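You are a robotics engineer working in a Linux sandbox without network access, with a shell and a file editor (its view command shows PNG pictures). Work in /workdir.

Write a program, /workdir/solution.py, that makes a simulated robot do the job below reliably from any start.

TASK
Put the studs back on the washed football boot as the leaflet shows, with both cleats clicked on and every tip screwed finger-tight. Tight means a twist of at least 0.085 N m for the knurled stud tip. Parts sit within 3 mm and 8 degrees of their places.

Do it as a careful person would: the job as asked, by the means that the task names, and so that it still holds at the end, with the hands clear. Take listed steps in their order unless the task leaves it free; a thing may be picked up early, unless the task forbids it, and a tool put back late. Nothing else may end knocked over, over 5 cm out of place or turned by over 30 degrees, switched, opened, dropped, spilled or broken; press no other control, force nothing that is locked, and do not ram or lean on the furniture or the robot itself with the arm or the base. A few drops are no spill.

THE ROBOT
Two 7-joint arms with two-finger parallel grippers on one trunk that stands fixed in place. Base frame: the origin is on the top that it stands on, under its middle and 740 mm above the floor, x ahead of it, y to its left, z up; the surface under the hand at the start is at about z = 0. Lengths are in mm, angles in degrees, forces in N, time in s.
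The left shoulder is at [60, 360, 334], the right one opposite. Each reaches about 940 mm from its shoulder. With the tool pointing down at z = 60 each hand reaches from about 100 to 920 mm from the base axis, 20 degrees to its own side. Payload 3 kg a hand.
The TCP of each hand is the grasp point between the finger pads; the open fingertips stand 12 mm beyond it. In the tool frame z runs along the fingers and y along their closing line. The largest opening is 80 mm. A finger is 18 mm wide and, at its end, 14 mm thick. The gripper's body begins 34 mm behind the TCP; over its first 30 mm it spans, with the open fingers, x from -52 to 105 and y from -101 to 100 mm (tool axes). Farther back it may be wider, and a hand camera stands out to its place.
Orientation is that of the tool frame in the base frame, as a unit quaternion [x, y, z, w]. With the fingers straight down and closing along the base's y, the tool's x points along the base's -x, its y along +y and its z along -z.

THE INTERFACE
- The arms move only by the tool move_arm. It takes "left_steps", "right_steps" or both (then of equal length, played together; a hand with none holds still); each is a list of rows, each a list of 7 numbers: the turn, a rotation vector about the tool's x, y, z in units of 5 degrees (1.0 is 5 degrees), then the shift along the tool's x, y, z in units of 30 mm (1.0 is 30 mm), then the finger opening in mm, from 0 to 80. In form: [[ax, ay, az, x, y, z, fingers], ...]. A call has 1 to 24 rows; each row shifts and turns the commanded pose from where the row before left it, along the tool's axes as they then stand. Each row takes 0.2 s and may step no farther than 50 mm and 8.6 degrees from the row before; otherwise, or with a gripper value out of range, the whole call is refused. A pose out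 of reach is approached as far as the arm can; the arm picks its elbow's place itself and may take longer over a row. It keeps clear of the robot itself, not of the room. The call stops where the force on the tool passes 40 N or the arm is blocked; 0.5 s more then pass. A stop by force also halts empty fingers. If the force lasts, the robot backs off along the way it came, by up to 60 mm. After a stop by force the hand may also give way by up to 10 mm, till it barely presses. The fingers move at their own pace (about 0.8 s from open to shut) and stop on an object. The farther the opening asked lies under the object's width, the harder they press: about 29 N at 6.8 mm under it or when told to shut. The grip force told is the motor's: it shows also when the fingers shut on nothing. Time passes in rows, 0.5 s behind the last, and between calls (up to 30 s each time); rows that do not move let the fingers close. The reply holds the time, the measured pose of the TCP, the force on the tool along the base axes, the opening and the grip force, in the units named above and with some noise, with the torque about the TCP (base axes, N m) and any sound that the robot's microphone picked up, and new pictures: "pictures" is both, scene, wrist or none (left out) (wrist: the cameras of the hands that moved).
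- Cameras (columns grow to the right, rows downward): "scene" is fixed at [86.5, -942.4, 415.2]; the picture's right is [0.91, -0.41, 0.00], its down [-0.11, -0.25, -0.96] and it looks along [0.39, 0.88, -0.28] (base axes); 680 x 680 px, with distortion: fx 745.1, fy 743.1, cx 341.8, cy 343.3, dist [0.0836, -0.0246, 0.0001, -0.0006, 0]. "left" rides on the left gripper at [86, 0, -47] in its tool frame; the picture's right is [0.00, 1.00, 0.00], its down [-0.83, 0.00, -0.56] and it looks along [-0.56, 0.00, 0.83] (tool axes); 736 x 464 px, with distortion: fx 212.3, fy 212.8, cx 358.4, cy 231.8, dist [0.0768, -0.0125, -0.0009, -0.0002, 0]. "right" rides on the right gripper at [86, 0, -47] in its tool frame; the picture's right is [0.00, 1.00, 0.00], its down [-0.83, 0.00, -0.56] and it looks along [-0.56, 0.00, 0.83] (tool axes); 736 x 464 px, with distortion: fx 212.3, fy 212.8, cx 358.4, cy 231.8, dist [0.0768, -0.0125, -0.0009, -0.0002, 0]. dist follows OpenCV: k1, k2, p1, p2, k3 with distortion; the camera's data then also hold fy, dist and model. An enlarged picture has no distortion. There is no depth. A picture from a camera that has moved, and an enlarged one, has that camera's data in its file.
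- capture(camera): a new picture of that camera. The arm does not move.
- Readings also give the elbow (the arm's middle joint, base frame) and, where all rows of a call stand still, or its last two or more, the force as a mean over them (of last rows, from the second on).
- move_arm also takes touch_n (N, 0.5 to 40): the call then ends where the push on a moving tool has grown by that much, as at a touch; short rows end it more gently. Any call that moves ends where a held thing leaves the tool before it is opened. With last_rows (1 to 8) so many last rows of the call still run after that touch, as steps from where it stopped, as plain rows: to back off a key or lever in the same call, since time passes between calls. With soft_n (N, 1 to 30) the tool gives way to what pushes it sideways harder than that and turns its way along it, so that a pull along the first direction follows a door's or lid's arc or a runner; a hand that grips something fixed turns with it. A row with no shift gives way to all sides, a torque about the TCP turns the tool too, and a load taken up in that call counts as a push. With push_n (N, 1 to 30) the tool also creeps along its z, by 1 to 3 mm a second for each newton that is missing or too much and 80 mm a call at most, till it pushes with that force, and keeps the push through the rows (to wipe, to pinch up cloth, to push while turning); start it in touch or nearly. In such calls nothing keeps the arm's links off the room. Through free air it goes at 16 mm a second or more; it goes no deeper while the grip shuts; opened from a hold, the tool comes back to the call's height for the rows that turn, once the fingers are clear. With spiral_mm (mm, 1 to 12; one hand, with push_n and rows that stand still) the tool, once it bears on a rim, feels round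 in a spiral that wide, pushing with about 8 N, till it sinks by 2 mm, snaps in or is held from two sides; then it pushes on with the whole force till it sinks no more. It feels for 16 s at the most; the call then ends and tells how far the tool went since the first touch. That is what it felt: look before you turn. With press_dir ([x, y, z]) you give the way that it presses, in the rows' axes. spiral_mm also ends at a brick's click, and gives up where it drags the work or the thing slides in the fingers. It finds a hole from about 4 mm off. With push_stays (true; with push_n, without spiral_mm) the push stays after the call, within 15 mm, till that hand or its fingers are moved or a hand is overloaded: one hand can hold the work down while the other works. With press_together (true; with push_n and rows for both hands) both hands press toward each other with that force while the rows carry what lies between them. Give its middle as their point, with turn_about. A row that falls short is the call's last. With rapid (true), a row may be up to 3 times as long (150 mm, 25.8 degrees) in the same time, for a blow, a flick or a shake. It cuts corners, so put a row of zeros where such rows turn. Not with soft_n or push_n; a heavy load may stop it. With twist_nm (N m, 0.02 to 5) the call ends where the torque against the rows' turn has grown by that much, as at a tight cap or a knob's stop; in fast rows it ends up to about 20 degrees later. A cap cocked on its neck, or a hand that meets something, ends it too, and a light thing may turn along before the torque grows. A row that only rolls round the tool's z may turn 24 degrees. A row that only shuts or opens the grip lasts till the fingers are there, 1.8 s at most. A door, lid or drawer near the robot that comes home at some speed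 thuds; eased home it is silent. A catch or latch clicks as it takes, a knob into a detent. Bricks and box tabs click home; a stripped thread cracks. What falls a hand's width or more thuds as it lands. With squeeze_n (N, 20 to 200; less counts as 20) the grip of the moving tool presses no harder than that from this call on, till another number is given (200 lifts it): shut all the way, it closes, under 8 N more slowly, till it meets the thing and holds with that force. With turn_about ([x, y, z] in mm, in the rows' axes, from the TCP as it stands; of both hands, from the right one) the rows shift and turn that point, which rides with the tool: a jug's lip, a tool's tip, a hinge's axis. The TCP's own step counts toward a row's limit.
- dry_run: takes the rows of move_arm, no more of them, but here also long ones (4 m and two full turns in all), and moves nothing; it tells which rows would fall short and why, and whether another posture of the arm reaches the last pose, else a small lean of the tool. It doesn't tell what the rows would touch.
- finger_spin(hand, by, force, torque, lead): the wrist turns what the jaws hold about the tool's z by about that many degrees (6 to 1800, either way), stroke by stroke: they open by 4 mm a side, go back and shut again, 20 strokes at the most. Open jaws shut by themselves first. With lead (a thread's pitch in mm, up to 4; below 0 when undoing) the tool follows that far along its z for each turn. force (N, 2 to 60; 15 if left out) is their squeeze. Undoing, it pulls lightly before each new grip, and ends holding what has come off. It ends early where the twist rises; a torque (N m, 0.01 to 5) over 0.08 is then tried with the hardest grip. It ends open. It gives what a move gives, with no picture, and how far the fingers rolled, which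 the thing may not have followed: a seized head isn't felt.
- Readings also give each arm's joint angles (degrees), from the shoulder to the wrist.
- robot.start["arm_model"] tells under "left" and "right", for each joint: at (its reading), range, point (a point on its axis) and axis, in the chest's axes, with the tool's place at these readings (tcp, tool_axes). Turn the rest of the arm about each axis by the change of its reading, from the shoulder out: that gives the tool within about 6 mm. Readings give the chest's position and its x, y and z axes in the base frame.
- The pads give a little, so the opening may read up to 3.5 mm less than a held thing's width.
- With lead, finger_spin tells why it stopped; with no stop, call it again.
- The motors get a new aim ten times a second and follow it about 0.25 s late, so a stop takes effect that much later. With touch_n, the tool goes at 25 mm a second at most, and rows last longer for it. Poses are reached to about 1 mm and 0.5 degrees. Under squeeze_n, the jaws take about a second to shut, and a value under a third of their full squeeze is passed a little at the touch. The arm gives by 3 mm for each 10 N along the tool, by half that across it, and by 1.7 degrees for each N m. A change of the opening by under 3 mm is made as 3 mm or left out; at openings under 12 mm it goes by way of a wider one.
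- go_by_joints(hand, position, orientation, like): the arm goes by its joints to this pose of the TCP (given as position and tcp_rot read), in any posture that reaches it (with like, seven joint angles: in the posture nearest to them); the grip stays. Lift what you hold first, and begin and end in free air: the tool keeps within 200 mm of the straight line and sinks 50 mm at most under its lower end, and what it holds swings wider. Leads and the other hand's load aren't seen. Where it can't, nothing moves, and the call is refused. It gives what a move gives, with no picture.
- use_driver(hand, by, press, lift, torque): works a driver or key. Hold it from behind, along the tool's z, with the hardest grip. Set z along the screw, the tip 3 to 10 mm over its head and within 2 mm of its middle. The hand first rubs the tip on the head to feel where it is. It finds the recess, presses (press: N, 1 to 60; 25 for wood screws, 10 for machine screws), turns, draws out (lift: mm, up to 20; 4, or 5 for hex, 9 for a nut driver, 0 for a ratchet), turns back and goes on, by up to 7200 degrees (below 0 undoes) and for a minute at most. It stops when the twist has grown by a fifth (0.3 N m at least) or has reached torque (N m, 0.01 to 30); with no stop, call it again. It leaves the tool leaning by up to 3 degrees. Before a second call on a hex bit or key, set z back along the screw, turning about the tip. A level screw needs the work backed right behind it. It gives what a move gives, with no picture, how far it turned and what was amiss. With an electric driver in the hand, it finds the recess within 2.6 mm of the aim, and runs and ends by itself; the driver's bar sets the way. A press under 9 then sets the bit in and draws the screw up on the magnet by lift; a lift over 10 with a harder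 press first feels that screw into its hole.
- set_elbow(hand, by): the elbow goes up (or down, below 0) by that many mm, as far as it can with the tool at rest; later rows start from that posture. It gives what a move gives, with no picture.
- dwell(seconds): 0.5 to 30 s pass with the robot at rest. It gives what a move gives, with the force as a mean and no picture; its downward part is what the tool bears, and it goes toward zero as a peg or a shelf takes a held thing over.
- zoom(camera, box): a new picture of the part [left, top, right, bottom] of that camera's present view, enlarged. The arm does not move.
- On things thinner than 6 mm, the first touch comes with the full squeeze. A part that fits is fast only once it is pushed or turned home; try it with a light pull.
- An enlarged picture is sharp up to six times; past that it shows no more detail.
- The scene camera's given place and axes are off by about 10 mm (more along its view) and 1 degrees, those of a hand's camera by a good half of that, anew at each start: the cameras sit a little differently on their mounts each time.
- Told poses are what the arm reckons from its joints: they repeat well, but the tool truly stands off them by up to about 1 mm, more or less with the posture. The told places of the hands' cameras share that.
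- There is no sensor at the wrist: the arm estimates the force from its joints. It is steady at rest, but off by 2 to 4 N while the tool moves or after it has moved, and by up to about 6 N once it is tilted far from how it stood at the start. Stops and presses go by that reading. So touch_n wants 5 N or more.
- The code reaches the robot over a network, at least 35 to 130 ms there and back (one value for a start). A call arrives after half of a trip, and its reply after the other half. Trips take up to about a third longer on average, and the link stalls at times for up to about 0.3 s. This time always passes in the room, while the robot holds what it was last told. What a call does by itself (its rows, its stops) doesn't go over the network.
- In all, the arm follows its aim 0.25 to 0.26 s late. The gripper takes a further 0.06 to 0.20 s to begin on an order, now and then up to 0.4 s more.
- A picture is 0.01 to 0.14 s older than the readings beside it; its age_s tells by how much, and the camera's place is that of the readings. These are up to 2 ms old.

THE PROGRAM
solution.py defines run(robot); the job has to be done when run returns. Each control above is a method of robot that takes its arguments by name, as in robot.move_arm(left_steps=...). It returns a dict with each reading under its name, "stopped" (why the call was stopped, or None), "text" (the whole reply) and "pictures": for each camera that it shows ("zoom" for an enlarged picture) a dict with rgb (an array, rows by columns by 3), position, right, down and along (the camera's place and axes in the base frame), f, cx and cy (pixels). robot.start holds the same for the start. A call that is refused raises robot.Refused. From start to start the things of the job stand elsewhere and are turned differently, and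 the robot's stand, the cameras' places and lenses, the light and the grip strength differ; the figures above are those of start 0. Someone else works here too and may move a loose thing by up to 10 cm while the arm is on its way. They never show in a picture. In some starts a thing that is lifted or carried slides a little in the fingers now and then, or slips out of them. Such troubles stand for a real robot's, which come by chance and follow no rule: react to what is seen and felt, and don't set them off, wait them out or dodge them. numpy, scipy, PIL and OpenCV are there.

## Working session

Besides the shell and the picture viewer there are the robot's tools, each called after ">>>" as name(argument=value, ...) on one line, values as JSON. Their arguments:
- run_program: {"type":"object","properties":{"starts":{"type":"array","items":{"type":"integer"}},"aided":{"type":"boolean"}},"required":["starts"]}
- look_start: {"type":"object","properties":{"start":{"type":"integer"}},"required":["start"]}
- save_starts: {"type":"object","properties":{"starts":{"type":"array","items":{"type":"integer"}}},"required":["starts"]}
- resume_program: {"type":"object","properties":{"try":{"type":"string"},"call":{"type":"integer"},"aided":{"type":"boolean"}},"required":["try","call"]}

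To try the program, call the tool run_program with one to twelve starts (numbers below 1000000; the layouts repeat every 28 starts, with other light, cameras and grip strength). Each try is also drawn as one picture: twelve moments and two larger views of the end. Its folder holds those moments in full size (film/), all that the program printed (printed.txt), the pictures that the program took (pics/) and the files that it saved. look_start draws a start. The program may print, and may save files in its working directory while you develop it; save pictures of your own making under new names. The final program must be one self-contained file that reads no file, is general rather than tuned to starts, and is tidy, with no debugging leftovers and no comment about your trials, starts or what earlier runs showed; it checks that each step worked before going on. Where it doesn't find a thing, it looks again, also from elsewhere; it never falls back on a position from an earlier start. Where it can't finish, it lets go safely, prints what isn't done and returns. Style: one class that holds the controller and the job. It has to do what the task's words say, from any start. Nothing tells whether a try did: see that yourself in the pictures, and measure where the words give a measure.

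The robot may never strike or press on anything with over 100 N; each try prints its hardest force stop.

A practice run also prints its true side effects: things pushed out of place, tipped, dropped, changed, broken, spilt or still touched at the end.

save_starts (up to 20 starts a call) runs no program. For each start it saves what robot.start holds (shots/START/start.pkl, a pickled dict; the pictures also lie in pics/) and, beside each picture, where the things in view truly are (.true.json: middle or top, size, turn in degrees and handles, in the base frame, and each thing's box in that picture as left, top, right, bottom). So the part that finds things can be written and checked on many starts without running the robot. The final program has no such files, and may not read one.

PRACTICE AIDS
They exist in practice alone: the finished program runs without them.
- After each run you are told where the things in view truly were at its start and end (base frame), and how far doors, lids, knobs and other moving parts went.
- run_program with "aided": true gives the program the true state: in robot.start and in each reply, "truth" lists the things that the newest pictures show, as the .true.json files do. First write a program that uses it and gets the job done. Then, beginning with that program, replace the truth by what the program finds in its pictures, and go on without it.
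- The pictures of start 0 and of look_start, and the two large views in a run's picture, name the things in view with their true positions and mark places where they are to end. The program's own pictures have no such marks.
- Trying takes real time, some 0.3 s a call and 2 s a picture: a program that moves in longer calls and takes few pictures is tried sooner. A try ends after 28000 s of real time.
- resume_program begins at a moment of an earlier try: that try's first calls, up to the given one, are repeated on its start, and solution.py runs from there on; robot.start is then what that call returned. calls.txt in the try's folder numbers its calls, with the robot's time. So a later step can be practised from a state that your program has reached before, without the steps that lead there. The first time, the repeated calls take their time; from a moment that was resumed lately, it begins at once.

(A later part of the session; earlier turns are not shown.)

```bash
cd /workdir && sed -n 900,1330p job.py
```

```text
        """The part of an enlarged picture around a point, at no more than so many pixels to the millimetre."""
        factor = min(1.0, scale / self.scale_at(picture, point))
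        rgb = cv2.resize(picture["rgb"], None, fx=factor, fy=factor, interpolation=cv2.INTER_AREA)
        half = int(1.3 * radius * factor * self.scale_at(picture, point)) + 1
        left, top = np.round(factor * self.project(picture, point)) - half
        rgb = cv2.warpAffine(rgb, np.array([[1, 0, -left], [0, 1, -top]]), (2 * half, 2 * half), borderMode=cv2.BORDER_REPLICATE)
        return {**picture, "rgb": rgb, "f": picture["f"] * factor,
                "cx": (picture["cx"] + 0.5) * factor - 0.5 - left, "cy": (picture["cy"] + 0.5) * factor - 0.5 - top}

    @staticmethod
    def slopes(rgb, blur):
        """Colour gradients across and down a picture, as shares of the brightness."""
        smooth = np.log(cv2.GaussianBlur(rgb.astype(np.float32), (0, 0), blur) + 20)
        return [cv2.Sobel(smooth, cv2.CV_32F, dx, 1 - dx) * blur / 8 for dx in (1, 0)]

    @staticmethod
    def edge_strength(across, down, normals):
        """From 0 to 1, how well gradients bear out edges with these normals."""
        with_normal = np.linalg.norm(across * normals[..., :1] + down * normals[..., 1:], axis=-1)
        with_edge = np.linalg.norm(across * normals[..., 1:] - down * normals[..., :1], axis=-1)
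        clear = np.maximum(with_normal - with_edge, 0)
        return clear / (clear + 0.04)

    def borne_out(self, picture, slopes, points, tangents):
        """From 0 to 1, how well a picture's gradients bear out each of these edge points."""
        pixels, normals = self.edges_in(picture, points, tangents)
        across, down = (cv2.remap(slope, pixels[None].astype(np.float32), None, cv2.INTER_LINEAR)[0] for slope in slopes)
        return self.edge_strength(across, down, normals)

    def search(self, picture, guesses, reach, jaws=None, plane=np.eye(3)[:2], ribbed=False):
        """Each guess moved, within reach in a plane, to where its outline fits best; the best comes first."""
        shifts = self.level_grid([0, 0, 0], reach, 0.35).reshape(-1, 3)[:, :2]
        shifts = shifts[np.linalg.norm(shifts, axis=1) <= reach] @ plane
        picture = self.cut_out(picture, guesses[0]["at"], reach + 16, 3.5)
        across, down = self.slopes(picture["rgb"], 1.1)
        maps = [self.edge_strength(across, down, np.array([np.cos(a), np.sin(a)])) for a in np.arange(12) * np.pi / 12]
        border = 20
        maps = np.pad(np.array(maps, np.float32), [(0, 0), (border, border), (border, border)])
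        moved = self.project(picture, guesses[0]["at"] + shifts) - self.project(picture, guesses[0]["at"])
        span = int(abs(moved).max()) + 2
        columns, rows = np.round(moved).astype(int).T + span
        found = []
        for guess in guesses:
            edges = [self.outline(picture, guess, jaws), *[self.ribs(picture, guess)] * ribbed]
            points, tangents = map(np.vstack, zip(*edges))
            pixels, normals = self.edges_in(picture, points + guess["at"], tangents)
            total = np.zeros((2 * span + 1, 2 * span + 1), np.float32)
            bins = np.round(np.arctan2(normals[:, 1], normals[:, 0]) * 12 / np.pi).astype(int) % 12
            for (column, row), facing in zip(np.round(pixels).astype(int) + border - span, bins):
                window = maps[facing, max(row, 0):row + len(total), max(column, 0):column + len(total)]
                if window.shape == total.shape:
                    total += window
            score = total[rows, columns] / max(len(pixels), 20)
            found.append({**guess, "at": guess["at"] + shifts[score.argmax()], "fit": score.max()})
        return sorted(found, key=lambda part: -part["fit"])

    def refine(self, picture, part, play, hinge=None, jaws=None):
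        """The part's pose fitted finely; play holds its likely shifts as rows, and it may turn about the hinge."""
        freedoms = 3 + (hinge is not None)
        values, sizes = np.zeros(freedoms), np.linalg.norm(play, axis=1)

        def posed(values):
            spin = Rotation.from_rotvec(np.zeros(3) if hinge is None else hinge * values[3] * 8, degrees=True)
            return part["at"] + values[:3] @ self.unit(play), spin.as_matrix()

        def fit(values):
            middle, spin = posed(values)
            return self.borne_out(picture, slopes, middle + points @ spin.T, tangents @ spin.T).mean()

        for blur in (0.3, 0.15):
            middle, spin = posed(values)
            points, tangents = np.array(self.outline(picture, {**part, "at": middle, "axis": spin @ part["axis"]}, jaws)) @ spin
            if len(points) < 10:
                return {**part, "fit": 0.0}
            slopes = self.slopes(picture["rgb"], max(0.9, blur * self.scale_at(picture, middle)))
            simplex = np.vstack([values, values + 1.5 * blur * np.eye(freedoms)])
            values = minimize(lambda v: 0.01 * ((v[:3] / sizes) ** 2).sum() - fit(v), values, method="Nelder-Mead",
                              options={"initial_simplex": simplex, "xatol": 0.02, "fatol": 1e-3}).x
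        middle, spin = posed(values)
        return {**part, "at": middle, "axis": spin @ part["axis"], "fit": fit(values)}

    # ------------------------------------------------------------------ the survey of the table

    def table_grid(self, level, pitch):
        return self.level_grid([self.boot[0] / 2 + 210, self.boot[1], level], (self.boot[0] / 2 + 190, 590), pitch)

    @staticmethod
    def hues(rgb):
        """Masks of the blue, the orange and the colourless pixels, and how brown each pixel is."""
        red, green, blue = np.moveaxis(np.log(rgb + 6), -1, 0)
        return {"cleat": blue - red > 0.55, "orange": red - green > 0.5, "grey": abs(red - blue) < 0.25,
                "brown": np.clip(np.minimum(red - blue, 5 * (red - green)), 0, 0.6)}

    def tiles(self, spot):
        """Enlarged pictures of the table around a spot, by whichever hand can look down on it."""
        for hand in self.handiest(spot):
            if self.look_down(hand, spot, (400, 440)):
                return [self.photograph(hand, [left, top, left + 250, top + 157]) for top in (24, 165) for left in (121, 355)]
        return []

    def find_boards(self, pictures):
        """Notes the poses of the boards that the pictures show in full. Glare makes wood pale, so several shades are tried.

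        A part of the peg board can pass for the block, so the peg board's place is taken first.
        """
        grid = self.table_grid(0, 1.0)
        sights = [self.sight_map(picture, grid + 15 * UP) for picture in pictures]
        known, self.boards = self.boards, {}
        for name, (length, width, height) in BOARDS.items():
            brown = sum(shown * np.minimum(*(self.hues(self.sample(picture, grid + level * UP))["brown"] for level in (0, height)))
                        for picture, shown in zip(pictures, sights))
            poses = [known[name]] if name in known else []
            for shade in (0.14, 0.4, 0.2, 0.3) if pictures else ():
                wood = cv2.morphologyEx((brown > shade * sum(sights)).astype(np.uint8), cv2.MORPH_OPEN, np.ones((5, 5)))
                for contour in cv2.findContours(wood, cv2.RETR_EXTERNAL, cv2.CHAIN_APPROX_NONE)[0]:
                    middle, size, turned = cv2.minAreaRect(contour)
                    if (abs(max(size) - length) < 10 and abs(min(size) - width) < 10
                            and cv2.contourArea(contour) > 0.7 * length * width):
                        poses.append(np.r_[grid[0, 0, :2] + middle, turned + 90 * (size[0] < size[1])])
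            self.boards |= {name: pose for pose in poses
                            if all(np.linalg.norm((pose - other)[:2]) > 90 for other in self.boards.values())}

    def ground(self, point):
        """The level that a part at this place stands on: the sole, a pin's shoulder, a slab or the table."""
        if point[2] > 100:
            return DECK
        if (np.linalg.norm((self.pins() - point)[:, :2], axis=1) < 13).any():
            return PINS[0, 2]
        for pose, size in self.slabs():
            if (abs(self.local(point, pose)[:2]) < np.divide(size[:2], 2)).all():
                return size[2]
        return 0.0

    def round_spots(self, picture, grid):
        """Places on a grid where the picture has edges all around, as a small part has, each with its roundness."""
        pitch = np.linalg.norm(grid[0, 1] - grid[0, 0])
        shown = self.sight_map(picture, grid)
        if not shown.any():
            return []
        left, top, width, height = cv2.boundingRect(shown.astype(np.uint8))
        grid, shown = (whole[max(top - 15, 0):top + height + 15, max(left - 15, 0):left + width + 15] for whole in (grid, shown))
        across, down = self.slopes(self.sample(picture, grid), 1.5)
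        sides = []
        for normal in np.exp(2j * np.pi * np.arange(12) / 12):
            spoke = np.zeros((27, 27), np.uint8)
            for step in np.arange(4.5, 10, 0.4) * normal / pitch:
                spoke[13 + round(step.imag), 13 + round(step.real)] = 1
            strength = self.edge_strength(across, down, np.array([normal.real, normal.imag]))
            sides.append(cv2.dilate(strength, spoke, borderValue=0))
        roundness = cv2.GaussianBlur(np.sort(sides, axis=0)[1:7].mean(0), (0, 0), 2)
        peaks = shown & (roundness > 0.47) & (roundness == cv2.dilate(roundness, np.ones((21, 21))))
        return zip(grid[peaks], roundness[peaks])

    def stances(self, kind, spot, step):
        """The ways in which a part can rest at a spot, the upright one first."""
        axes = [self.turn(2, heading) @ self.turn(1, tilt) @ UP for tilt in SHAPES[kind]["tilts"]
                for heading in (range(0, 360, step) if tilt % 180 else [0])]
        return [self.resting(kind, spot, axis) for axis in axes]

    def resting(self, kind, spot, axis):
        """A part with this axis that rests on the ground at a spot."""
        part = {"kind": kind, "at": np.r_[spot[:2], 0.0], "axis": axis}
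        return {**part, "at": part["at"] + (self.ground(spot) - self.underside(part)) * UP}

    @staticmethod
    def underside(part):
        """The height of a part's lowest point."""
        radius, level = SHAPES[part["kind"]]["profile"].T
        upright = part["axis"][2]
        return part["at"][2] + (level * upright - radius * np.sqrt(max(1 - upright ** 2, 0))).min()

    @staticmethod
    def tilt_of(part):
        return int(round(np.degrees(np.arccos(np.clip(part["axis"][2], -1, 1)))))

    def kinds_at(self, picture, spot):
        """The kinds of part that the colours around a spot allow."""
        shares = {name: mask.mean() for name, mask in self.hues(self.sample(picture, self.level_grid(spot, 8, 0.6))).items()}
        grey = ["white"] if self.ground(spot) == PINS[0, 2] else ["tip", "white"]
        return [kind for kind in ("cleat", "orange") if shares[kind] > 0.15] or grey * int(shares["grey"] > 0.2)

    def is_fixture(self, spot):
        """Whether what shows at a spot is a seat, a bolt of the stand or a part of the robot."""
        own = self.local(spot, self.boot)
        return cdist([own], SEATS + 3 * UP).min() < 12 or cdist([own], BOLTS).min() < 18 or self.base_room(spot) < 0

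    def parts_in(self, picture, grid):
        """The parts that a picture from high above shows on a grid. It can't tell how they rest, so they count as upright."""
        eye = self.viewpoint(picture)[0]
        found = []
        for spot, roundness in self.round_spots(picture, grid):
            if self.is_fixture(spot) or spot[2] > SOLE and self.boot_distance(spot[None] - 20 * UP)[0] > -3:
                continue
            spot = spot + (eye - spot) * (self.ground(spot) + 7 - spot[2]) / (eye[2] - spot[2])
            guesses = [part for kind in self.kinds_at(picture, spot) for part in self.stances(kind, spot, 45)]
            if guesses:
                best = max(self.search(picture, guesses, 10), key=lambda part: part["fit"] - self.tilt_of(part) % 180 / 900
                           * (part["kind"] != "tip"))
                if best["fit"] > 0.4:
                    found.append({**self.resting(best["kind"], best["at"], UP), "merit": best["fit"] + roundness})
        return found

    def survey(self, spots):
        """Looks down on table and sole around the spots, lists the boards and parts, and inspects the new parts."""
        pictures = [picture for spot in spots for picture in self.tiles(np.r_[spot[:2], 0])]
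        self.find_boards(pictures)
        grids = self.table_grid(12, 0.8), self.placed(self.level_grid([0, 0, DECK + 7], (60, 140), 0.8), self.boot)
        around = 15 * np.array([[1, 1, 0], [1, -1, 0], [-1, 1, 0], [-1, -1, 0]])
        found = [part for part in self.loose
                 if part["merit"] == SURE or not any(self.in_sight(p, part["at"] + around).all() for p in pictures)]
        found += [part for picture in pictures for grid in grids for part in self.parts_in(picture, grid)]
        found.sort(key=lambda part: -part["merit"])
        self.loose = []
        for part in found:
            others = self.loose + self.blanks * int(part["merit"] < 1.35)
            if all(np.linalg.norm((part["at"] - other["at"]) * [1, 1, 0.25]) > 15 for other in others):
                self.loose.append(part)
        for part in sorted(self.loose, key=lambda part: part["at"][1]):
            if part["merit"] < SURE and (part["merit"] < 1.35 or self.ground(part["at"]) != PINS[0, 2]):
                self.inspect(part)

    def look_around(self):
        """Looks for parts ever further afield, and also under the boot; it yields after each round."""
        for lookouts in LOOKOUTS:
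            yield self.survey(self.boot[:2] + lookouts)
            if lookouts is LOOKOUTS[0]:
                yield [self.inspect(self.resting("tip", nook, UP)) for nook in self.placed(NOOKS, self.boot)]

    def take_stock(self):
        """Looks around till both boards and all the parts are listed."""
        for _ in self.look_around():
            missing = Counter(kind for kind, _ in STEPS) - Counter(part["kind"] for part in self.loose)
            if len(self.boards) == len(BOARDS) and not missing:
                return

    def inspect(self, part):
        """Examines a part from a distance, if a camera can be brought to see it."""
        sight = self.lens["left"]["along"]
        attitudes = [attitude for attitude in itertools.product(range(0, 360, 30), (-15, 0, 15))
                     if self.can_see(part["at"] - 200 * self.attitude(*attitude) @ sight, part["at"], 6)]
        for hand in self.handiest(part["at"]):
            if self.look_at(hand, part["at"], (190, 280), attitudes):
                self.examine(hand, part)
                return

    def examine(self, hand, listed):
        """Looks closely at a listed part and lists it anew. Tells what it is and how it rests, or None if it is gone."""
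        def credit(part):
            points, tangents = self.ribs(picture, part)
            knurl = (self.borne_out(picture, slopes, points + part["at"], tangents) - 0.2).sum() / 225 if len(points) else 0
            return part["fit"] + knurl - 0.06 * (part["kind"] == "white")

        picture = self.zoom(hand, listed["at"], 24)
        self.loose = [known for known in self.loose if known is not listed]
        guesses = [guess for kind in self.kinds_at(picture, listed["at"]) for guess in self.stances(kind, listed["at"], 12)]
        ranked = self.search(picture, guesses, 12, ribbed=True) if guesses else []
        likeliest = {(guess["kind"], self.tilt_of(guess)): guess for guess in ranked[::-1]}
        picture = self.cut_out(picture, listed["at"], 24, 8)
        slopes = self.slopes(picture["rgb"], max(0.9, 0.2 * self.scale_at(picture, listed["at"])))
        fitted = [self.refine(picture, guess, np.diag([3, 3, 0.1]), UP if self.tilt_of(guess) % 180 else None)
                  for guess in ranked[1:6] + list(likeliest.values())]
        known = 0.04 * (listed.get("merit") == SURE)
        best = max(fitted, key=lambda part: credit(part) + known * self.alike(part, listed), default=None)
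        if best is None or credit(best) < 0.38 or self.is_fixture(best["at"]):
            self.blanks.append(listed)
            return None
        if best["kind"] in ("orange", "white") and best["axis"] @ listed["axis"] < -0.5:
            best["axis"] = -best["axis"]
        self.loose = [known for known in self.loose if np.linalg.norm(known["at"] - best["at"]) > 11]
        self.loose.append({**self.resting(best["kind"], best["at"], best["axis"]), "merit": SURE})
        return self.loose[-1]

    @staticmethod
    def alike(first, second):
        """Whether two parts are of one kind and rest the same way."""
        return first["kind"] == second["kind"] and first["axis"] @ second["axis"] > 0.96

    # ------------------------------------------------------------------ ways in and out

    def leeway(self, places, axes, opening, spare):
        """The hand's least distances, at each place, to the tall things and to the table and the low things."""
        points = self.hand_points(opening) @ axes.T + places[:, None]
        room, bases, seats, low = self.distances(points, spare)
        return np.minimum(room, bases), np.minimum.reduce([seats, low, points[:, :len(self.shell), 2].min(1) - 2])

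    @staticmethod
    def crampedness(tall, low):
        return 10 * np.exp(-tall.min() / 4) + 4 * np.exp(-low.min() / 2.5)

    def way_out(self, place, axes, veer=0):
        """Places that lead a little up from a pose, and then back along the tool or veering off that line."""
        return np.vstack([place, place + 8 * UP + np.outer(range(0, 170, 14), self.unit(veer - axes[:, 2]))])

    def way_in(self, place, axes, opening, spare, veer=0):
        """The way between free air and a pose near the table, with its cost, or None.

        The shapes of the tall things are drawn with some spare, which the way may use up.
        """
        places = self.way_out(place, axes, veer)
        for count in (1, len(places)):
            tall, low = self.leeway(places[:count], axes, opening, spare)
            if tall[:5].min() < -4 or low[:5].min() < 0:
                return None
        free = np.logical_and.accumulate((tall >= min(*tall[:5], 6)) & (low >= min(*low[:5], 3)))
        return {"places": places[free], "axes": axes, "opening": opening, "veer": veer,
                "room": np.minimum(tall, low + 5)[free], "cost": self.crampedness(tall[free], low[free])}

    def reach(self, hand, way):
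        """The plan for an arm to come in along a way from the roomiest place on it that it can follow, or None."""
        posture = self.best_posture(hand, way["places"][0], way["axes"], clearance=8)
        if posture is None:
            return None
        chain = self.follow(hand, posture[0], [(place, way["axes"]) for place in way["places"][1:]])
        gaps = self.arm_clearance(hand, chain, self.parked(self.other(hand), way["places"][0]))
        room = np.minimum(np.minimum(way["room"][:len(chain)], gaps), 28)[np.logical_and.accumulate(gaps > 8)]
        if room[4:].max(initial=0) < 9:
            return None
        door = 4 + (room - 0.5 * np.arange(len(room)))[4:].argmax()
        alike = sum(plan["hand"] == hand and np.linalg.norm(plan["places"][0] - way["places"][0]) < 30
                    and self.angle_between(plan["axes"], way["axes"]) < 30 for plan in self.failed)
        cost = way["cost"] + posture[1] + np.interp(room[door], [9, 14, 28], [3.5, 0.7, 0])
        return {**way, "hand": hand, "places": way["places"][:door + 1], "inmost": chain[0], "door": chain[door],
                "step": 2.5 if way["cost"] > 2 else 30, "cost": cost * (1 + alike / 4) + 2 * alike ** 2}

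    def best_plan(self, hand, ways):
        """The cheapest plan along any of the ways, or None."""
        best = None
        for way in sorted(filter(None, ways), key=lambda way: way["cost"]):
            if best and best["cost"] < way["cost"] + 0.3:
                break
            best = min(filter(None, (best, self.reach(hand, way))), key=lambda plan: plan["cost"], default=None)
        return best

    def enter(self, plan):
        """Brings the tool in along a plan, till it is a short way from the end."""
        hand, self.underway = plan["hand"], plan
        self.park(self.other(hand), plan["places"][0])
        self.travel(hand, plan["door"])
        self.advance(plan, 4)

    def advance(self, plan, index):
        """Feels its way in to one of a plan's places, the more slowly the tighter the way is."""
        hand = plan["hand"]
        self.inside[hand] = plan
        self.glide(hand, plan["places"][index], plan["axes"], step=min(plan["step"], 5), touch_n=10)
        if self.state["stopped"]:
            raise Trouble(f"the {hand} hand met something")

    def leave(self, hand):
        """Takes the tool back out into free air."""
        plan = self.inside[hand]
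        if plan:
            self.ease(hand)
            place = self.pose(hand)[0]
            if place[2] < plan["places"][1][2]:
                self.glide(hand, place + 9 * UP, step=plan["step"])
            self.glide(hand, plan["places"][-1], step=plan["step"])
            self.inside[hand] = None

    def ease(self, hand):
        """Backs off upward till the tool no longer presses."""
        for _ in range(3):
            push = self.state[f"{hand}_ft_force"][2]
            if push > 5:
                self.glide(hand, self.pose(hand)[0] + 0.33 * push * UP)

    def settle(self, hand, place, axes=None):
        """Moves the tool to a pose in free air, and trims what the joints' friction leaves."""
        for _ in range(4):
            self.glide(hand, place, axes)
            if np.linalg.norm((self.pose(hand)[0] - place)[:2]) < 0.35:
                break

    def descend(self, hand, place, heights):
        """Lowers the tool toward a place till it touches, in steps that each trim what the joints' friction has left."""
        for height in heights:
            self.glide(hand, place + height * UP, step=2, touch_n=9)
            if self.state["stopped"]:
                break

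    def feel_down(self, hand, level):
        """Lowers the tool gently to a level or till it touches."""
        self.glide(hand, np.r_[self.pose(hand)[0][:2], level], step=1, touch_n=6)

    # ------------------------------------------------------------------ gripping and regripping

    def in_tool(self, part, place, axes):
        return {**part, "at": (part["at"] - place) @ axes, "axis": part["axis"] @ axes}

    def between_pads(self, part, place, axes):
        """A part in the tool frame, once the pads have centred it and turned it square."""
        held = self.in_tool(part, place, axes)
        square = [1, 0, 1] if abs(held["axis"][1]) < 0.75 else [0, 1, 0]
        return {**held, "at": held["at"] * [1, 0, 1], "axis": self.unit(held["axis"] * square)}

    def in_room(self, held, place, axes):
        return {**held, "at": place + axes @ held["at"], "axis": axes @ held["axis"]}

    @staticmethod
    def lean_of(held):
        """The tilt of the tool at which a held part stands upright."""
        return np.degrees(np.arctan2(held["axis"][0], -held["axis"][2]))

    @staticmethod
    def pad_depth(axes, opening):
        """How far the open fingers' lowest corner lies under the TCP."""
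        corners = np.array([[-9, 0, 10], [-7, 0, FINGERTIP], [7, 0, FINGERTIP], [9, 0, 10]])
        return -(corners @ axes[2]).min() + abs(axes[2, 1]) * (opening / 2 + 14)

    def grip_pose(self, part, grip):
        """The tool's pose and opening for a grip on a part's round body, and how far along the pads the body lies.

        A grip is (yaw, tilt, bank, aside, depth); the last two put the body in the pads' grooves or beside them.
        """
        shape, axes, (aside, depth) = SHAPES[part["kind"]], self.attitude(*grip[:3]), grip[3:]
        opening = shape["width"] + 8 + 8 * abs(part["axis"][:2] @ axes[:2, 1])
        place = part["at"] + shape["grip"] * part["axis"] - aside * axes[:, 0]
        level = self.underside(part) + (1.2 if depth else shape["fingertips"]) + self.pad_depth(axes, opening)
        depth = max((place[2] - level) / axes[2, 2], depth)
        return place - depth * axes[:, 2], axes, opening, depth

    def grip_way(self, part, grip, veer=0):
        """The way in for a grip, if the hand has room and its camera sees the part on the way, else None."""
        place, axes, opening, depth = self.grip_pose(part, grip)
        way = self.way_in(place, axes, opening, part["at"], veer) if depth < 11.3 else None
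        if way is None or not self.can_see(self.lens_at("left", way["places"][4], axes)["position"], part["at"], 1):
            return None
        return {**way, "part": part, "grip": np.array(grip, float), "held": self.between_pads(part, place, axes)}

    def polished(self, part, grip, rounds):
        """A grip that is changed in small random steps to be less cramped, with its cost."""
```

```bash
cd /workdir && sed -n 1330,1805p job.py
```

```text
        """A grip that is changed in small random steps to be less cramped, with its cost."""
        low, high = np.array([[grip[0] - 15, -38, -20, -6, 8], [grip[0] + 15, 64, 20, 6, 10.5]])
        best = np.inf, grip
        for step in range(rounds):
            grip = np.clip(best[1] + self.dice.normal(0, [6, 4, 4, 1.5, 0.7]) * self.dice.uniform() * bool(step), low, high)
            place, axes, opening, depth = self.grip_pose(part, grip)
            tall, beside = self.leeway(self.way_out(place, axes)[[0, 1, 3]], axes, opening, part["at"])
            cost = self.crampedness(tall, beside) * np.exp(max(depth - 11, 0) + max(0.3 - beside.min(), 0) + abs(grip[2]) / 25)
            best = min(best, (cost, grip), key=lambda option: option[0])
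        return best

    def grips(self, part, tilts, only_roomy=False, anyhow=False):
        """Plans to grip a part: the roomy ones, by how nearly upright they hold it, and then the cramped ones.

        A lying part is taken across its axis, unless it may be taken anyhow.
        """
        if self.tilt_of(part) % 180 and not anyhow:
            heading = np.degrees(np.arctan2(*part["axis"][1::-1]))
            groups = [[(yaw, tilt, 0, np.clip(-tilt / 6, -2, 2), 9)] for yaw in (heading, heading + 180) for tilt in tilts]
        else:
            groups = [[(yaw, tilt, 0, aside, 9) for yaw in range(0, 360, 8) for aside in (-5, 5)] for tilt in tilts]
            groups = [[(yaw, 0, 0, 0, 0) for yaw in range(0, 360, 8)]] * (self.tilt_of(part) == 0) + groups
        groups.sort(key=lambda group: abs(self.lean_of({"axis": part["axis"] @ self.attitude(*group[0][:2])})))
        cramped = []
        for group in groups:
            ways = [self.grip_way(part, grip) for grip in group]
            plans = sorted(filter(None, (self.best_plan(hand, ways) for hand in self.sole)), key=lambda plan: plan["cost"])
            yield from (plan for plan in plans if plan["cost"] < ROOMY)
            cramped += [plan for plan in plans if plan["cost"] >= ROOMY]
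        if not only_roomy:
            seeds = {}
            for _, grip in sorted((self.polished(part, grip, 1) for group in groups for grip in group), key=lambda o: o[0]):
                seeds.setdefault((grip[0] // 24, grip[1] // 16), grip)
            for seed in list(seeds.values())[:16]:
                grip = self.polished(part, seed, 200)[1]
                ways = [self.grip_way(part, grip, veer) for veer in VEERS]
                cramped += filter(None, (self.best_plan(hand, ways) for hand in self.sole))
            yield from sorted(cramped, key=lambda plan: plan["cost"])

    def straight_grip(self, part, hands):
        """The best plan to grip an upright part from straight above with room to spare, or None."""
        ways = [self.grip_way(part, (yaw, 0, 0, 0, 0)) for yaw in range(0, 360, 12)] * (self.tilt_of(part) == 0)
        ways = [way for way in ways if way and way["cost"] < ROOMY]
        plan = min(filter(None, (self.best_plan(hand, ways) for hand in hands)), key=lambda plan: plan["cost"], default=None)
        return plan if plan and plan["cost"] < ROOMY + 1 else None

    def free_spots(self, spare):
        """Places with room to set a part down: on the table, the roomiest first, and then on the block."""
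        spots = self.level_grid([400, self.boot[1], 5], (240, 480), 40).reshape(-1, 3)
        room = np.minimum.reduce([self.room_distance(spots + 90 * UP) - 25, self.room_distance(spots),
                                  1.5 * self.low_distance(spots, spare), self.base_room(spots) - 50])
        stretch = np.max([np.linalg.norm((spots - self.shoulder[hand])[:, :2], axis=1) for hand in HANDS], axis=0)
        order = np.argsort(stretch / 5 - np.minimum(room, 110))
        spots = list(spots[order][room[order] > 50][::2][:24])
        if "block" in self.boards:
            rim = np.array([[x, y, 45] for x in (-64, -25, 25, 64) for y in (-38, 0, 38) if abs(x) == 64 or y])
            spots += [spot for spot in self.placed(rim, self.boards["block"])
                      if all(np.linalg.norm((spot - part["at"])[:2]) > 30 for part in self.loose)]
        return spots

    def releases(self, hand, held, tilts, spare, every=False):
        """Plans to set a held part down with the tool at these tilts: the best one for each spot, or every one.

        The tool stays above a floor that keeps the fingertips off the ground.
        """
        for tilt, spot in itertools.product(tilts, self.free_spots(spare)):
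            ways = []
            for yaw in range(0, 360, 20):
                axes = self.attitude(yaw, tilt)
                part = self.resting(held["kind"], spot, axes @ held["axis"])
                place = part["at"] - axes @ held["at"]
                floor = self.ground(spot) + self.pad_depth(axes, 0) + 1.7
                place[2] = max(place[2], floor)
                way = self.way_in(place, axes, SHAPES[held["kind"]]["width"] + 8, spare)
                rests = min(SHAPES[held["kind"]]["tilts"], key=lambda tilt: abs(tilt - self.tilt_of(part)))
                axis = self.turn(2, np.degrees(np.arctan2(*part["axis"][1::-1]))) @ self.turn(1, rests) @ UP
                ways.append(way and {**way, "floor": floor, "part": {**self.resting(held["kind"], spot, axis), "merit": SURE}})
                if place[2] + (self.shell @ axes[2]).min() < 2.5:
                    break
            plans = (self.best_plan(hand, group) for group in (np.c_[ways] if every else [ways]))
            yield from (plan for plan in plans if plan and plan["cost"] < 6)

    def plan_standing(self, hand, held, hands, spare):
        """A plan to stand a held part up where one of the hands can grip it from straight above, or None."""
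        lean = self.lean_of(held)
        key = hand, held["kind"], round(lean), round(held["at"][0]), tuple(hands)
        if key not in self.memo and abs(held["axis"][1]) < 0.5:
            slacks = np.array([0] if abs(lean) < 28 else [0, 3, 6] if held["kind"] == "tip" else [0, 9, 18, 27, 33])
            plans = self.releases(hand, held, [tilt for tilt in lean - np.sign(lean) * slacks if -52 < tilt < 62], spare)
            self.memo[key] = next((plan for plan in plans if self.straight_grip(plan["part"], hands)), None)
        return self.memo.get(key)

    def plan_lying(self, hand, held, spare):
        """A plan to lay a held part down where a slanted grip can stand it up next, or None."""
        lean = self.lean_of(held)
        tilt = np.clip(lean - np.copysign(90, lean), -28, 44)
        for plan in itertools.islice(self.releases(hand, held, [tilt], spare, every=True), 80):
            if self.tilt_of(plan["part"]) > 90 or any(
                    self.plan_standing(grip["hand"], grip["held"], HANDS, spare)
                    for grip in self.grips(plan["part"], (50, 47, 44, -30), only_roomy=True)):
                return plan
        return None

    def plan_fetch(self, parts, hands):
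        """The plan for a straight grip on one of the parts, else for a grip that leads to one, else for any grip, or None."""
        self.memo = {}
        for part in parts:
            plan = self.straight_grip(part, hands)
            if plan:
                return plan
        for standing, part in itertools.product((True, False), parts):
            for plan in itertools.islice(self.grips(part, TILTS), None if standing else 12):
                if (self.plan_standing(plan["hand"], plan["held"], HANDS if self.tilt_of(part) else hands, part["at"])
                        if standing else self.plan_lying(plan["hand"], plan["held"], part["at"])):
                    return plan
                if standing and self.tilt_of(part) > 150:
                    break
        return next((plan for part in parts if self.tilt_of(part) for plan in self.grips(part, TILTS, anyhow=True)), None)

    def choose(self, kind, hands):
        """The plan for the next grip toward a part of this kind. It looks around if there is none.

        Any part that lies on the sole or in a cramped place comes first, since every stud takes more of the room.
        """
        for _ in itertools.chain([None], self.look_around()):
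            wanted = [part for part in self.loose if part["kind"] in dict(self.pending()) and part["merit"] == SURE]
            urgent = [part for part in wanted if part["at"][2] > SOLE or not any(self.grips(part, TILTS, only_roomy=True))]
            plan = self.plan_fetch(urgent, hands) or self.plan_fetch([part for part in self.loose if part["kind"] == kind], hands)
            if plan:
                return plan
        self.blanks = []
        raise Trouble(f"no {NAMES[kind]} is to be found within reach")

    def pick(self, plan):
        """Grips a part after a close look. Tells the plan as it went, or None if the look showed something else."""
        hand, listed = plan["hand"], plan["part"]
        self.fingers(hand, plan["opening"])
        self.enter(plan)
        part = self.examine(hand, listed)
        if part and self.alike(part, listed):
            swing = np.angle(complex(*part["axis"][:2]) * complex(*listed["axis"][:2]).conjugate(), deg=True)
            turns = [swing] if self.tilt_of(part) % 180 else (0, -2, 2, -4, 4)
            ways = [self.grip_way(part, plan["grip"] + [turn, 0, 0, 0, 0], plan["veer"]) for turn in turns]
            plan = self.best_plan(hand, ways) or (plan if np.linalg.norm(part["at"] - listed["at"]) < 1.2 else None)
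        else:
            plan = None
        if plan is None:
            self.leave(hand)
            if part is None:
                self.survey([listed["at"]])
            return None
        self.advance(plan, 1)
        self.descend(hand, plan["places"][0], (7, 5, 3.2, 1.6, 0))
        if (abs(self.pose(hand)[0] - plan["places"][0]) > [2.5, 2.5, 1.5]).any():
            raise Trouble(f"the fingers met something beside the {NAMES[part['kind']]}")
        width = self.fingers(hand, 0)
        if width < EMPTY or self.tilt_of(part) == 0 and abs(width - SHAPES[part["kind"]]["width"] - 0.3) > 1.8:
            self.fingers(hand, plan["opening"])
            raise Trouble(f"the fingers missed the {NAMES[part['kind']]}")
        self.loose = [known for known in self.loose if known is not part]
        self.held[hand] = self.between_pads(part, *self.pose(hand))
        self.leave(hand)
        return plan

    def check_grip(self, hand):
        """Looks at the part in the fingers and notes how it sits there."""
        place, axes = self.pose(hand)
        part = self.in_room(self.held[hand], place, axes)
        jaws = place, axes, self.state[f"{hand}_width"]
        picture = self.cut_out(self.zoom(hand, part["at"], 14), part["at"], 18, 9)
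        guesses = [{**part, "axis": Rotation.from_rotvec(swing * axes[:, 1], degrees=True).apply(part["axis"])}
                   for swing in (0, -10, 10, -20, 20, -35, 35)]
        guesses = self.search(picture, guesses, 6, jaws, axes[:, :2].T * [[1], [0.15]])
        part = max((self.refine(picture, guess, (axes * [3, 0.6, 0.3]).T, axes[:, 1], jaws) for guess in guesses[:3]),
                   key=lambda fitted: fitted["fit"])
        self.held[hand] = self.in_tool(part, place, axes)
        return self.held[hand]

    def put_aside(self, hand, hands):
        """Sets the held part down where it can be gripped better."""
        held = self.check_grip(hand)
        self.memo = {}
        plan = (self.plan_standing(hand, held, hands, None) or self.plan_standing(hand, held, HANDS, None)
                or self.plan_lying(hand, held, None) or next(self.releases(hand, held, [0], None), None))
        if plan is None:
            raise Trouble(f"there is no room to set the {NAMES[held['kind']]} down")
        self.enter(plan)
        self.advance(plan, 1)
        self.feel_down(hand, max(plan["places"][0][2] - 1.5, plan["floor"]))
        self.held[hand] = None
        self.fingers(hand, plan["opening"])
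        self.loose.insert(0, plan["part"])
        self.leave(hand)

    def fetch(self, kind, hands):
        """Gets a part of this kind upright into one of the hands, and tells which."""
        for _ in range(16):
            plan = self.pick(self.choose(kind, hands))
            if plan and plan["part"]["kind"] == kind and not plan["grip"][1:].any() and plan["hand"] in hands:
                return plan["hand"]
            if plan:
                self.put_aside(plan["hand"], hands)
        raise Trouble(f"no {NAMES[kind]} could be gripped upright")

    # ------------------------------------------------------------------ the work on the sole

    def plan_seat(self, hand, kind, seat):
        """The plan to come straight down on a seat with room to roll the wrist, for a tip by a long stroke, or None."""
        places = self.on_sole(hand, seat) + np.outer([12, 20, 30, 42, 58, 72], UP)
        inward = self.unit(self.placed(np.array([0, -20, 0]), self.boot) - places[0] * [1, 1, 0])
        rolls = np.arange(-10, 241, 10) if kind == "tip" else np.arange(-30, 31, 15)
        low, high = self.limits[hand][6]
        idle = self.parked(self.other(hand), places[0])
        plans = []
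        for yaw in range(0, 360, 15):
            plan = self.reach(hand, {"places": places, "axes": self.attitude(yaw), "room": places[:, 2] - 190, "cost": 0})
            if plan is None:
                continue
            rolled = plan["inmost"] + np.outer(rolls, np.eye(7)[6] * MIRROR[hand])
            _, _, tcp, axes = self.links(hand, rolled)
            free = ((self.arm_clearance(hand, rolled, idle) > 5) & (self.hand_clearance(tcp + 25 * UP, axes[6], 24) > 1)
                    & (rolled[:, 6] > low + 15) & (rolled[:, 6] < high - 15))
            stroke = np.r_[-99, rolls][np.argmin(np.r_[free, False])]
            if stroke >= (60 if kind == "tip" else 30):
                awkward = (240 - stroke) / 40 if kind == "tip" else -0.5 * inward @ plan["axes"][:, 0]
                plans.append({**plan, "stroke": stroke - 10, "cost": plan["cost"] + awkward})
        return min(plans, key=lambda plan: plan["cost"], default=None)

    def open_bushes(self, seat):
        """The bushes without a tip, the nearest to a seat first."""
        bushes = BUSHES[np.linalg.norm(BUSHES - seat, axis=1).argsort(kind="stable")]
        return bushes[[self.done.get(tuple(bush)) != "tip" for bush in bushes]]

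    def sight_bushes(self, hand, bushes):
        """Finds the boot anew by these open bushes. Tells the picture, or None if too few of them show."""
        picture = self.zoom(hand, self.on_sole(hand, bushes), 20)
        rings = [(bush, *self.bush_ring(picture, self.on_sole(hand, bush), 9, tuple(bush) in self.done)) for bush in bushes]
        pairs = np.array([(self.on_sole(hand, bush), ring) for bush, ring, quality in rings if quality > 0.5])
        if len(pairs) < (len(bushes) + 1) // 2:
            return None
        expected, seen = (pairs @ [1, 1j, 0]).T
        spin = np.exp(1j * np.angle(np.vdot(expected - expected.mean(), seen) + 1))
        for sole in [self.boot, *self.sole.values()]:
            middle = (complex(*sole[:2]) - expected.mean()) * spin + seen.mean()
            sole[:3] = middle.real, middle.imag, sole[2] + np.angle(spin, deg=True)
        return picture

    def sight_seat(self, hand, seat):
        """Tells where a seat is, from a look at it or, for a peg, at the bushes around it."""
        bushes = self.open_bushes(seat)
        picture = self.sight_bushes(hand, bushes[:1 if (bushes[0] == seat).all() else 4])
        if picture is None:
            self.adrift = True
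            raise Trouble("the bushes are not where they were")
        if tuple(seat) in self.done and tuple(seat) not in self.doubted and self.bare(picture, self.on_sole(hand, seat)):
            self.doubted.add(tuple(seat))
            raise Trouble(f"the {NAMES[self.done.pop(tuple(seat))]} has come off its bush")
        return self.on_sole(hand, seat)

    def bare(self, picture, bush):
        """Whether the green sole shows on both sides of a bush, where a collar would be."""
        away = np.degrees(np.arctan2(*(bush - self.viewpoint(picture)[0])[1::-1]))
        flanks = np.array([self.turn(2, away + np.r_[-120:-59:5, 60:121:5]) @ [radius, 0, TOPS["white"]]
                           for radius in (6.7, 7.3, 7.9)])
        return (self.greenness(self.sample(picture, bush + flanks)) > 0.08).mean() > 0.45

    def sunk(self, hand, seat):
        """How far the held part's foot is under the top of its seat."""
        foot = self.underside(self.in_room(self.held[hand], *self.pose(hand))) - self.sole[hand][3]
        return seat[2] + RIM * (self.held[hand]["kind"] != "cleat") - foot

    def offer(self, hand, seat):
        """Lowers the held part onto its seat till it touches.

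        Unless the part has slid, the look before the grip tells best where it sits across the pads.
        """
        plan, gripped = self.inside[hand], self.held[hand]
        kind, seen = gripped["kind"], self.check_grip(hand)
        sight = seen["at"] - self.lens[hand]["position"]
        change = seen["at"] - gripped["at"]
        slide = change - sight * change[2] / sight[2]
        if (seen["fit"] < 0.35 or min(abs(change[0]), abs(slide[0])) > (2.2 if kind == "tip" else 3.0)
                or abs(self.lean_of(seen)) > 7 or abs(self.state[f"{hand}_width"] - SHAPES[kind]["width"]) > 0.9):
            raise Trouble(f"the {NAMES[kind]} has shifted in the fingers")
        self.held[hand] = {**gripped, "at": gripped["at"] + slide * [0.25, 1, 0]}
        place = self.sight_seat(hand, seat) - plan["axes"] @ self.held[hand]["at"]
        place[2] = self.pose(hand)[0][2] + self.sunk(hand, seat)
        self.glide(hand, place + 18 * UP, plan["axes"])
        self.descend(hand, place, (13, 9, 5.5, 3))
        for _ in range(3):
            if self.sunk(hand, seat) < -1.2:
                self.feel_down(hand, place[2] - 10)

    def press(self, hand, force, rolls=(0,) * 6):
        """Pushes along the tool with a steady force while it rolls by these steps."""
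        rows = [[0, 0, roll / 5, 0, 0, 0, self.opening[hand]] for roll in rolls]
        self.call("move_arm", **{f"{hand}_steps": rows}, push_n=force)

    def wriggle(self, hand, seat, depth):
        """Twists the held part to and fro under a light push till it has slid so deep onto its seat."""
        for _ in range(4):
            if self.sunk(hand, seat) < depth:
                self.press(hand, 8, WRIGGLE)
        if self.sunk(hand, seat) < depth:
            raise Trouble(f"the {NAMES[self.held[hand]['kind']]} does not go onto its seat")

    def let_go(self, hand):
        """Opens the fingers around a part on the sole."""
        self.ease(hand)
        held, self.held[hand] = self.held[hand], None
        self.fingers(hand, SHAPES[held["kind"]]["width"] + 7)

    def click_on(self, hand, seat):
        """Stands the held cleat on its peg and presses it home."""
        self.snapped = False
        self.offer(hand, seat)
        self.wriggle(hand, seat, 1.8)
        self.let_go(hand)
        self.excess(hand, "cleat", seat)
        self.press_home(hand)

    def press_home(self, hand):
        """Presses on the cleat under the shut fingertips, harder each time, till it snaps."""
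        for force in (10, 14, 18, 22, 26, 30, 30):
            if not self.snapped:
                self.press(hand, force)
        self.ease(hand)
        if not self.snapped:
            raise Trouble("the cleat does not snap on")

    def slip_on(self, hand, seat):
        """Slips the held collar over its bush."""
        self.offer(hand, seat)
        self.wriggle(hand, seat, 2.8)
        self.let_go(hand)

    def roll(self, hand, angle, lead=0.0):
        """Rolls the tool about its own axis while it follows a thread of this pitch."""
        count = int(abs(angle) / 23) + 1
        row = [0, 0, angle / count / 5, 0, 0, lead * angle / count / 360 / 30, self.opening[hand]]
        if self.call("move_arm", **{f"{hand}_steps": [row] * count})["stopped"]:
            raise Trouble(f"the {hand} wrist was stopped in its turn")

    def screw_in(self, hand, seat):
        """Starts the held tip in its bush, runs it most of the way down in long strokes, and tightens it."""
        plan = self.inside[hand]
        self.offer(hand, seat)
        if self.sunk(hand, seat) < -2.2:
            raise Trouble("the tip does not reach its bush")
        self.held[hand] = None
        self.glide(hand, self.pose(hand)[0] - UP)
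        strokes = int(np.ceil(900 / plan["stroke"]))
        for stroke in range(1, strokes + 1):
            self.roll(hand, 900 / strokes, PITCH)
            level = self.on_sole(hand, seat)[2] + RIM + 19.3 - PITCH * 2.5 * stroke / strokes
            place = np.r_[self.pose(hand)[0][:2], level]
            self.fingers(hand, 19)
            self.roll(hand, -900 / strokes)
            self.settle(hand, place, plan["axes"])
            if stroke < strokes and abs(self.fingers(hand, 0) - SHAPES["tip"]["width"]) > 2:
                raise Trouble("the tip does not stand in its bush")
        self.tighten(hand)

    def tighten(self, hand):
        """Turns the tip between the fingers on till the wrist feels the twist."""
        self.opening[hand] = 21.0
        for twist in TWISTS[:1] * 4 + TWISTS[1:]:
            reply = self.call("finger_spin", hand=hand, by=400, force=60, torque=twist, lead=PITCH)
            if "rose to the torque" in (reply["stopped"] or ""):
                return
        raise Trouble("the tip does not get tight")

    def excess(self, hand, kind, seat):
        """Feels with shut fingertips how far the top of what is on a seat stands above where it should."""
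        level = self.on_sole(hand, seat)[2] + TOPS[kind] + FINGERTIP
        self.glide(hand, np.r_[self.pose(hand)[0][:2], level + 9])
        self.fingers(hand, 0)
        self.feel_down(hand, level - 4)
        return self.pose(hand)[0][2] - level

    def make_good(self, hand, kind, seat):
        """Tells, by feel, whether an earlier attempt has left its part on the seat; if so, it drives the part home."""
        self.fingers(hand, 0)
        self.enter(self.plan_seat(hand, kind, seat))
        if len(self.open_bushes(seat)) > 2:
            self.sight_bushes(hand, self.open_bushes(seat)[1:5])
        excess = self.excess(hand, kind, seat)
        if excess < -SEATED:
            self.begun.remove((kind, *seat))
            self.leave(hand)
            self.survey([self.on_sole(hand, seat)])
            return False
        if kind == "cleat":
            self.press_home(hand)
        elif kind == "tip":
            self.glide(hand, self.pose(hand)[0] + 3 * UP)
            self.fingers(hand, 21)
            self.descend(hand, self.on_sole(hand, seat) + (RIM + 16.3 + excess) * UP, (8, 5, 2.5, 0))
            self.tighten(hand)
        else:
            self.press(hand, 8, WRIGGLE)
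        return True

    def next_step(self):
        """Puts the next part on its seat and checks that it is home."""
        kind, seat = self.pending()[0]
        plans = {hand: self.plan_seat(hand, kind, seat) for hand in self.sole}
        hands = sorted(filter(plans.get, plans), key=lambda hand: plans[hand]["cost"])
        if not hands:
            raise Trouble(f"no hand reaches the seat of the {NAMES[kind]}")
        hand = hands[0]
        if (kind, *seat) not in self.begun or not self.make_good(hand, kind, seat):
            hand = self.fetch(kind, hands)
            self.begun.add((kind, *seat))
            self.enter(self.plan_seat(hand, kind, seat))
            {"cleat": self.click_on, "tip": self.screw_in}.get(kind, self.slip_on)(hand, seat)
        if abs(self.excess(hand, kind, seat)) > SEATED:
            raise Trouble(f"the {NAMES[kind]} is not home")
        self.done[tuple(seat)], self.underway = kind, None
        self.leave(hand)

    def pending(self):
        """The leaflet's steps that are still to be done."""
        return [(kind, seat) for kind, seat in STEPS if self.done.get(tuple(seat)) not in (kind, "tip")]

    def recover(self):
        """Gets both hands out and empty after a step that did not work, and looks for what has moved or fallen."""
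        self.failed += filter(None, [self.underway])
        self.underway = None
        for hand in HANDS:
            if not self.held[hand] and not self.opening[hand] and self.state[f"{hand}_width"] > EMPTY:
                self.fingers(hand, 21)
            self.leave(hand)
        if self.adrift:
            self.find_boot_again()
        for hand in filter(self.held.get, HANDS):
            self.put_aside(hand, HANDS)
        while self.lost:
            self.survey([self.lost.pop()])

    def persist(self, step, *arguments):
        """Does a step, and tries again from free air when it does not work."""
        for tries_left in range(5, -1, -1):
            try:
                self.recover()
                return step(*arguments)
            except (Trouble, self.robot.Refused) as trouble:
                if not tries_left:
                    raise Trouble(trouble) from None
                print(f"Trying again: {trouble}")

    def withdraw(self):
        """Takes both arms clear of the work."""
        for hand in HANDS:
            self.park(hand, AFAR)

    def run(self):
        """Does the whole job and tells what is left undone."""
        try:
            for hand in HANDS:
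                self.persist(self.get_bearings, hand)
            self.persist(self.take_stock)
            while self.pending():
                self.persist(self.next_step)
        except Trouble as trouble:
            print(f"Giving up: {trouble}")
        try:
            self.persist(self.withdraw)
        except Trouble as trouble:
            print(f"The arms stay where they are: {trouble}")
        undone = ", ".join(NAMES[kind] for kind, _ in self.pending())
        print(f"Not fitted: {undone}" if undone else "All studs are on the boot.")


def run(robot):
    BootJob(robot).run()
```

>>> resume_program(try="043_start102", call=679)

```text
start 102: the program ran to its end; ended at 2443 s after 454 calls; force stops 2, the hardest at 40 N; side effects: none; picture: runs/045_start102/film.png
truly, at the start (base frame, mm): orange stud collar middle [214.0, 276.0, 21.0], turned -121.0 degrees; orange stud collar middle [188.0, 233.0, 21.0], turned -121.0 degrees; white stud collar middle [162.0, 190.0, 20.0], turned -121.0 degrees; white stud collar middle [136.0, 148.0, 20.0], turned -121.0 degrees; white stud collar middle [257.0, 249.0, 20.0], turned -121.0 degrees; white stud collar middle [230.0, 207.0, 20.0], turned -121.0 degrees; blue cleat middle [437.0, 224.0, 7.0], turned -111.0 degrees; blue cleat middle [444.0, 82.0, 7.0], turned -44.0 degrees; knurled stud tip middle [352.0, -110.0, 8.0], turned -116.0 degrees; knurled stud tip middle [414.0, -301.0, 8.0], turned 33.0 degrees; knurled stud tip middle [352.0, -197.0, 8.0], turned 24.0 degrees; knurled stud tip middle [186.0, -174.0, 8.0], turned 99.0 degrees; knurled stud tip middle [402.0, -95.0, 8.0], turned 142.0 degrees; knurled stud tip middle [276.0, -220.0, 8.0], turned 80.0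 degrees; boot leaflet middle [581.0, -274.0, 133.0], turned -82.0 degrees; football boot middle [290.0, -50.0, 96.0], turned -90.0 degrees
truly, at the end (base frame, mm): orange stud collar middle [275.0, 40.0, 149.0], turned 176.0 degrees; orange stud collar middle [315.0, 39.0, 149.0], turned 172.0 degrees; white stud collar middle [319.0, -57.0, 147.0], turned -180.0 degrees; white stud collar middle [263.0, -54.0, 147.0], turned -92.0 degrees; white stud collar middle [317.0, -103.0, 146.0], turned 68.0 degrees; blue cleat middle [285.0, -141.0, 150.0], turned -80.0 degrees; blue cleat middle [290.0, -79.0, 150.0], turned 38.0 degrees; knurled stud tip middle [260.0, -100.0, 152.0], turned 108.0 degrees; knurled stud tip middle [318.0, -102.0, 152.0], turned 163.0 degrees; knurled stud tip middle [319.0, -57.0, 153.0], turned -103.0 degrees; knurled stud tip middle [274.0, 40.0, 156.0], turned -160.0 degrees; knurled stud tip middle [263.0, -55.0, 153.0], turned -166.0 degrees; knurled stud tip middle [316.0, 39.0, 157.0], turned -169.0 degrees
All studs are on the boot.
```

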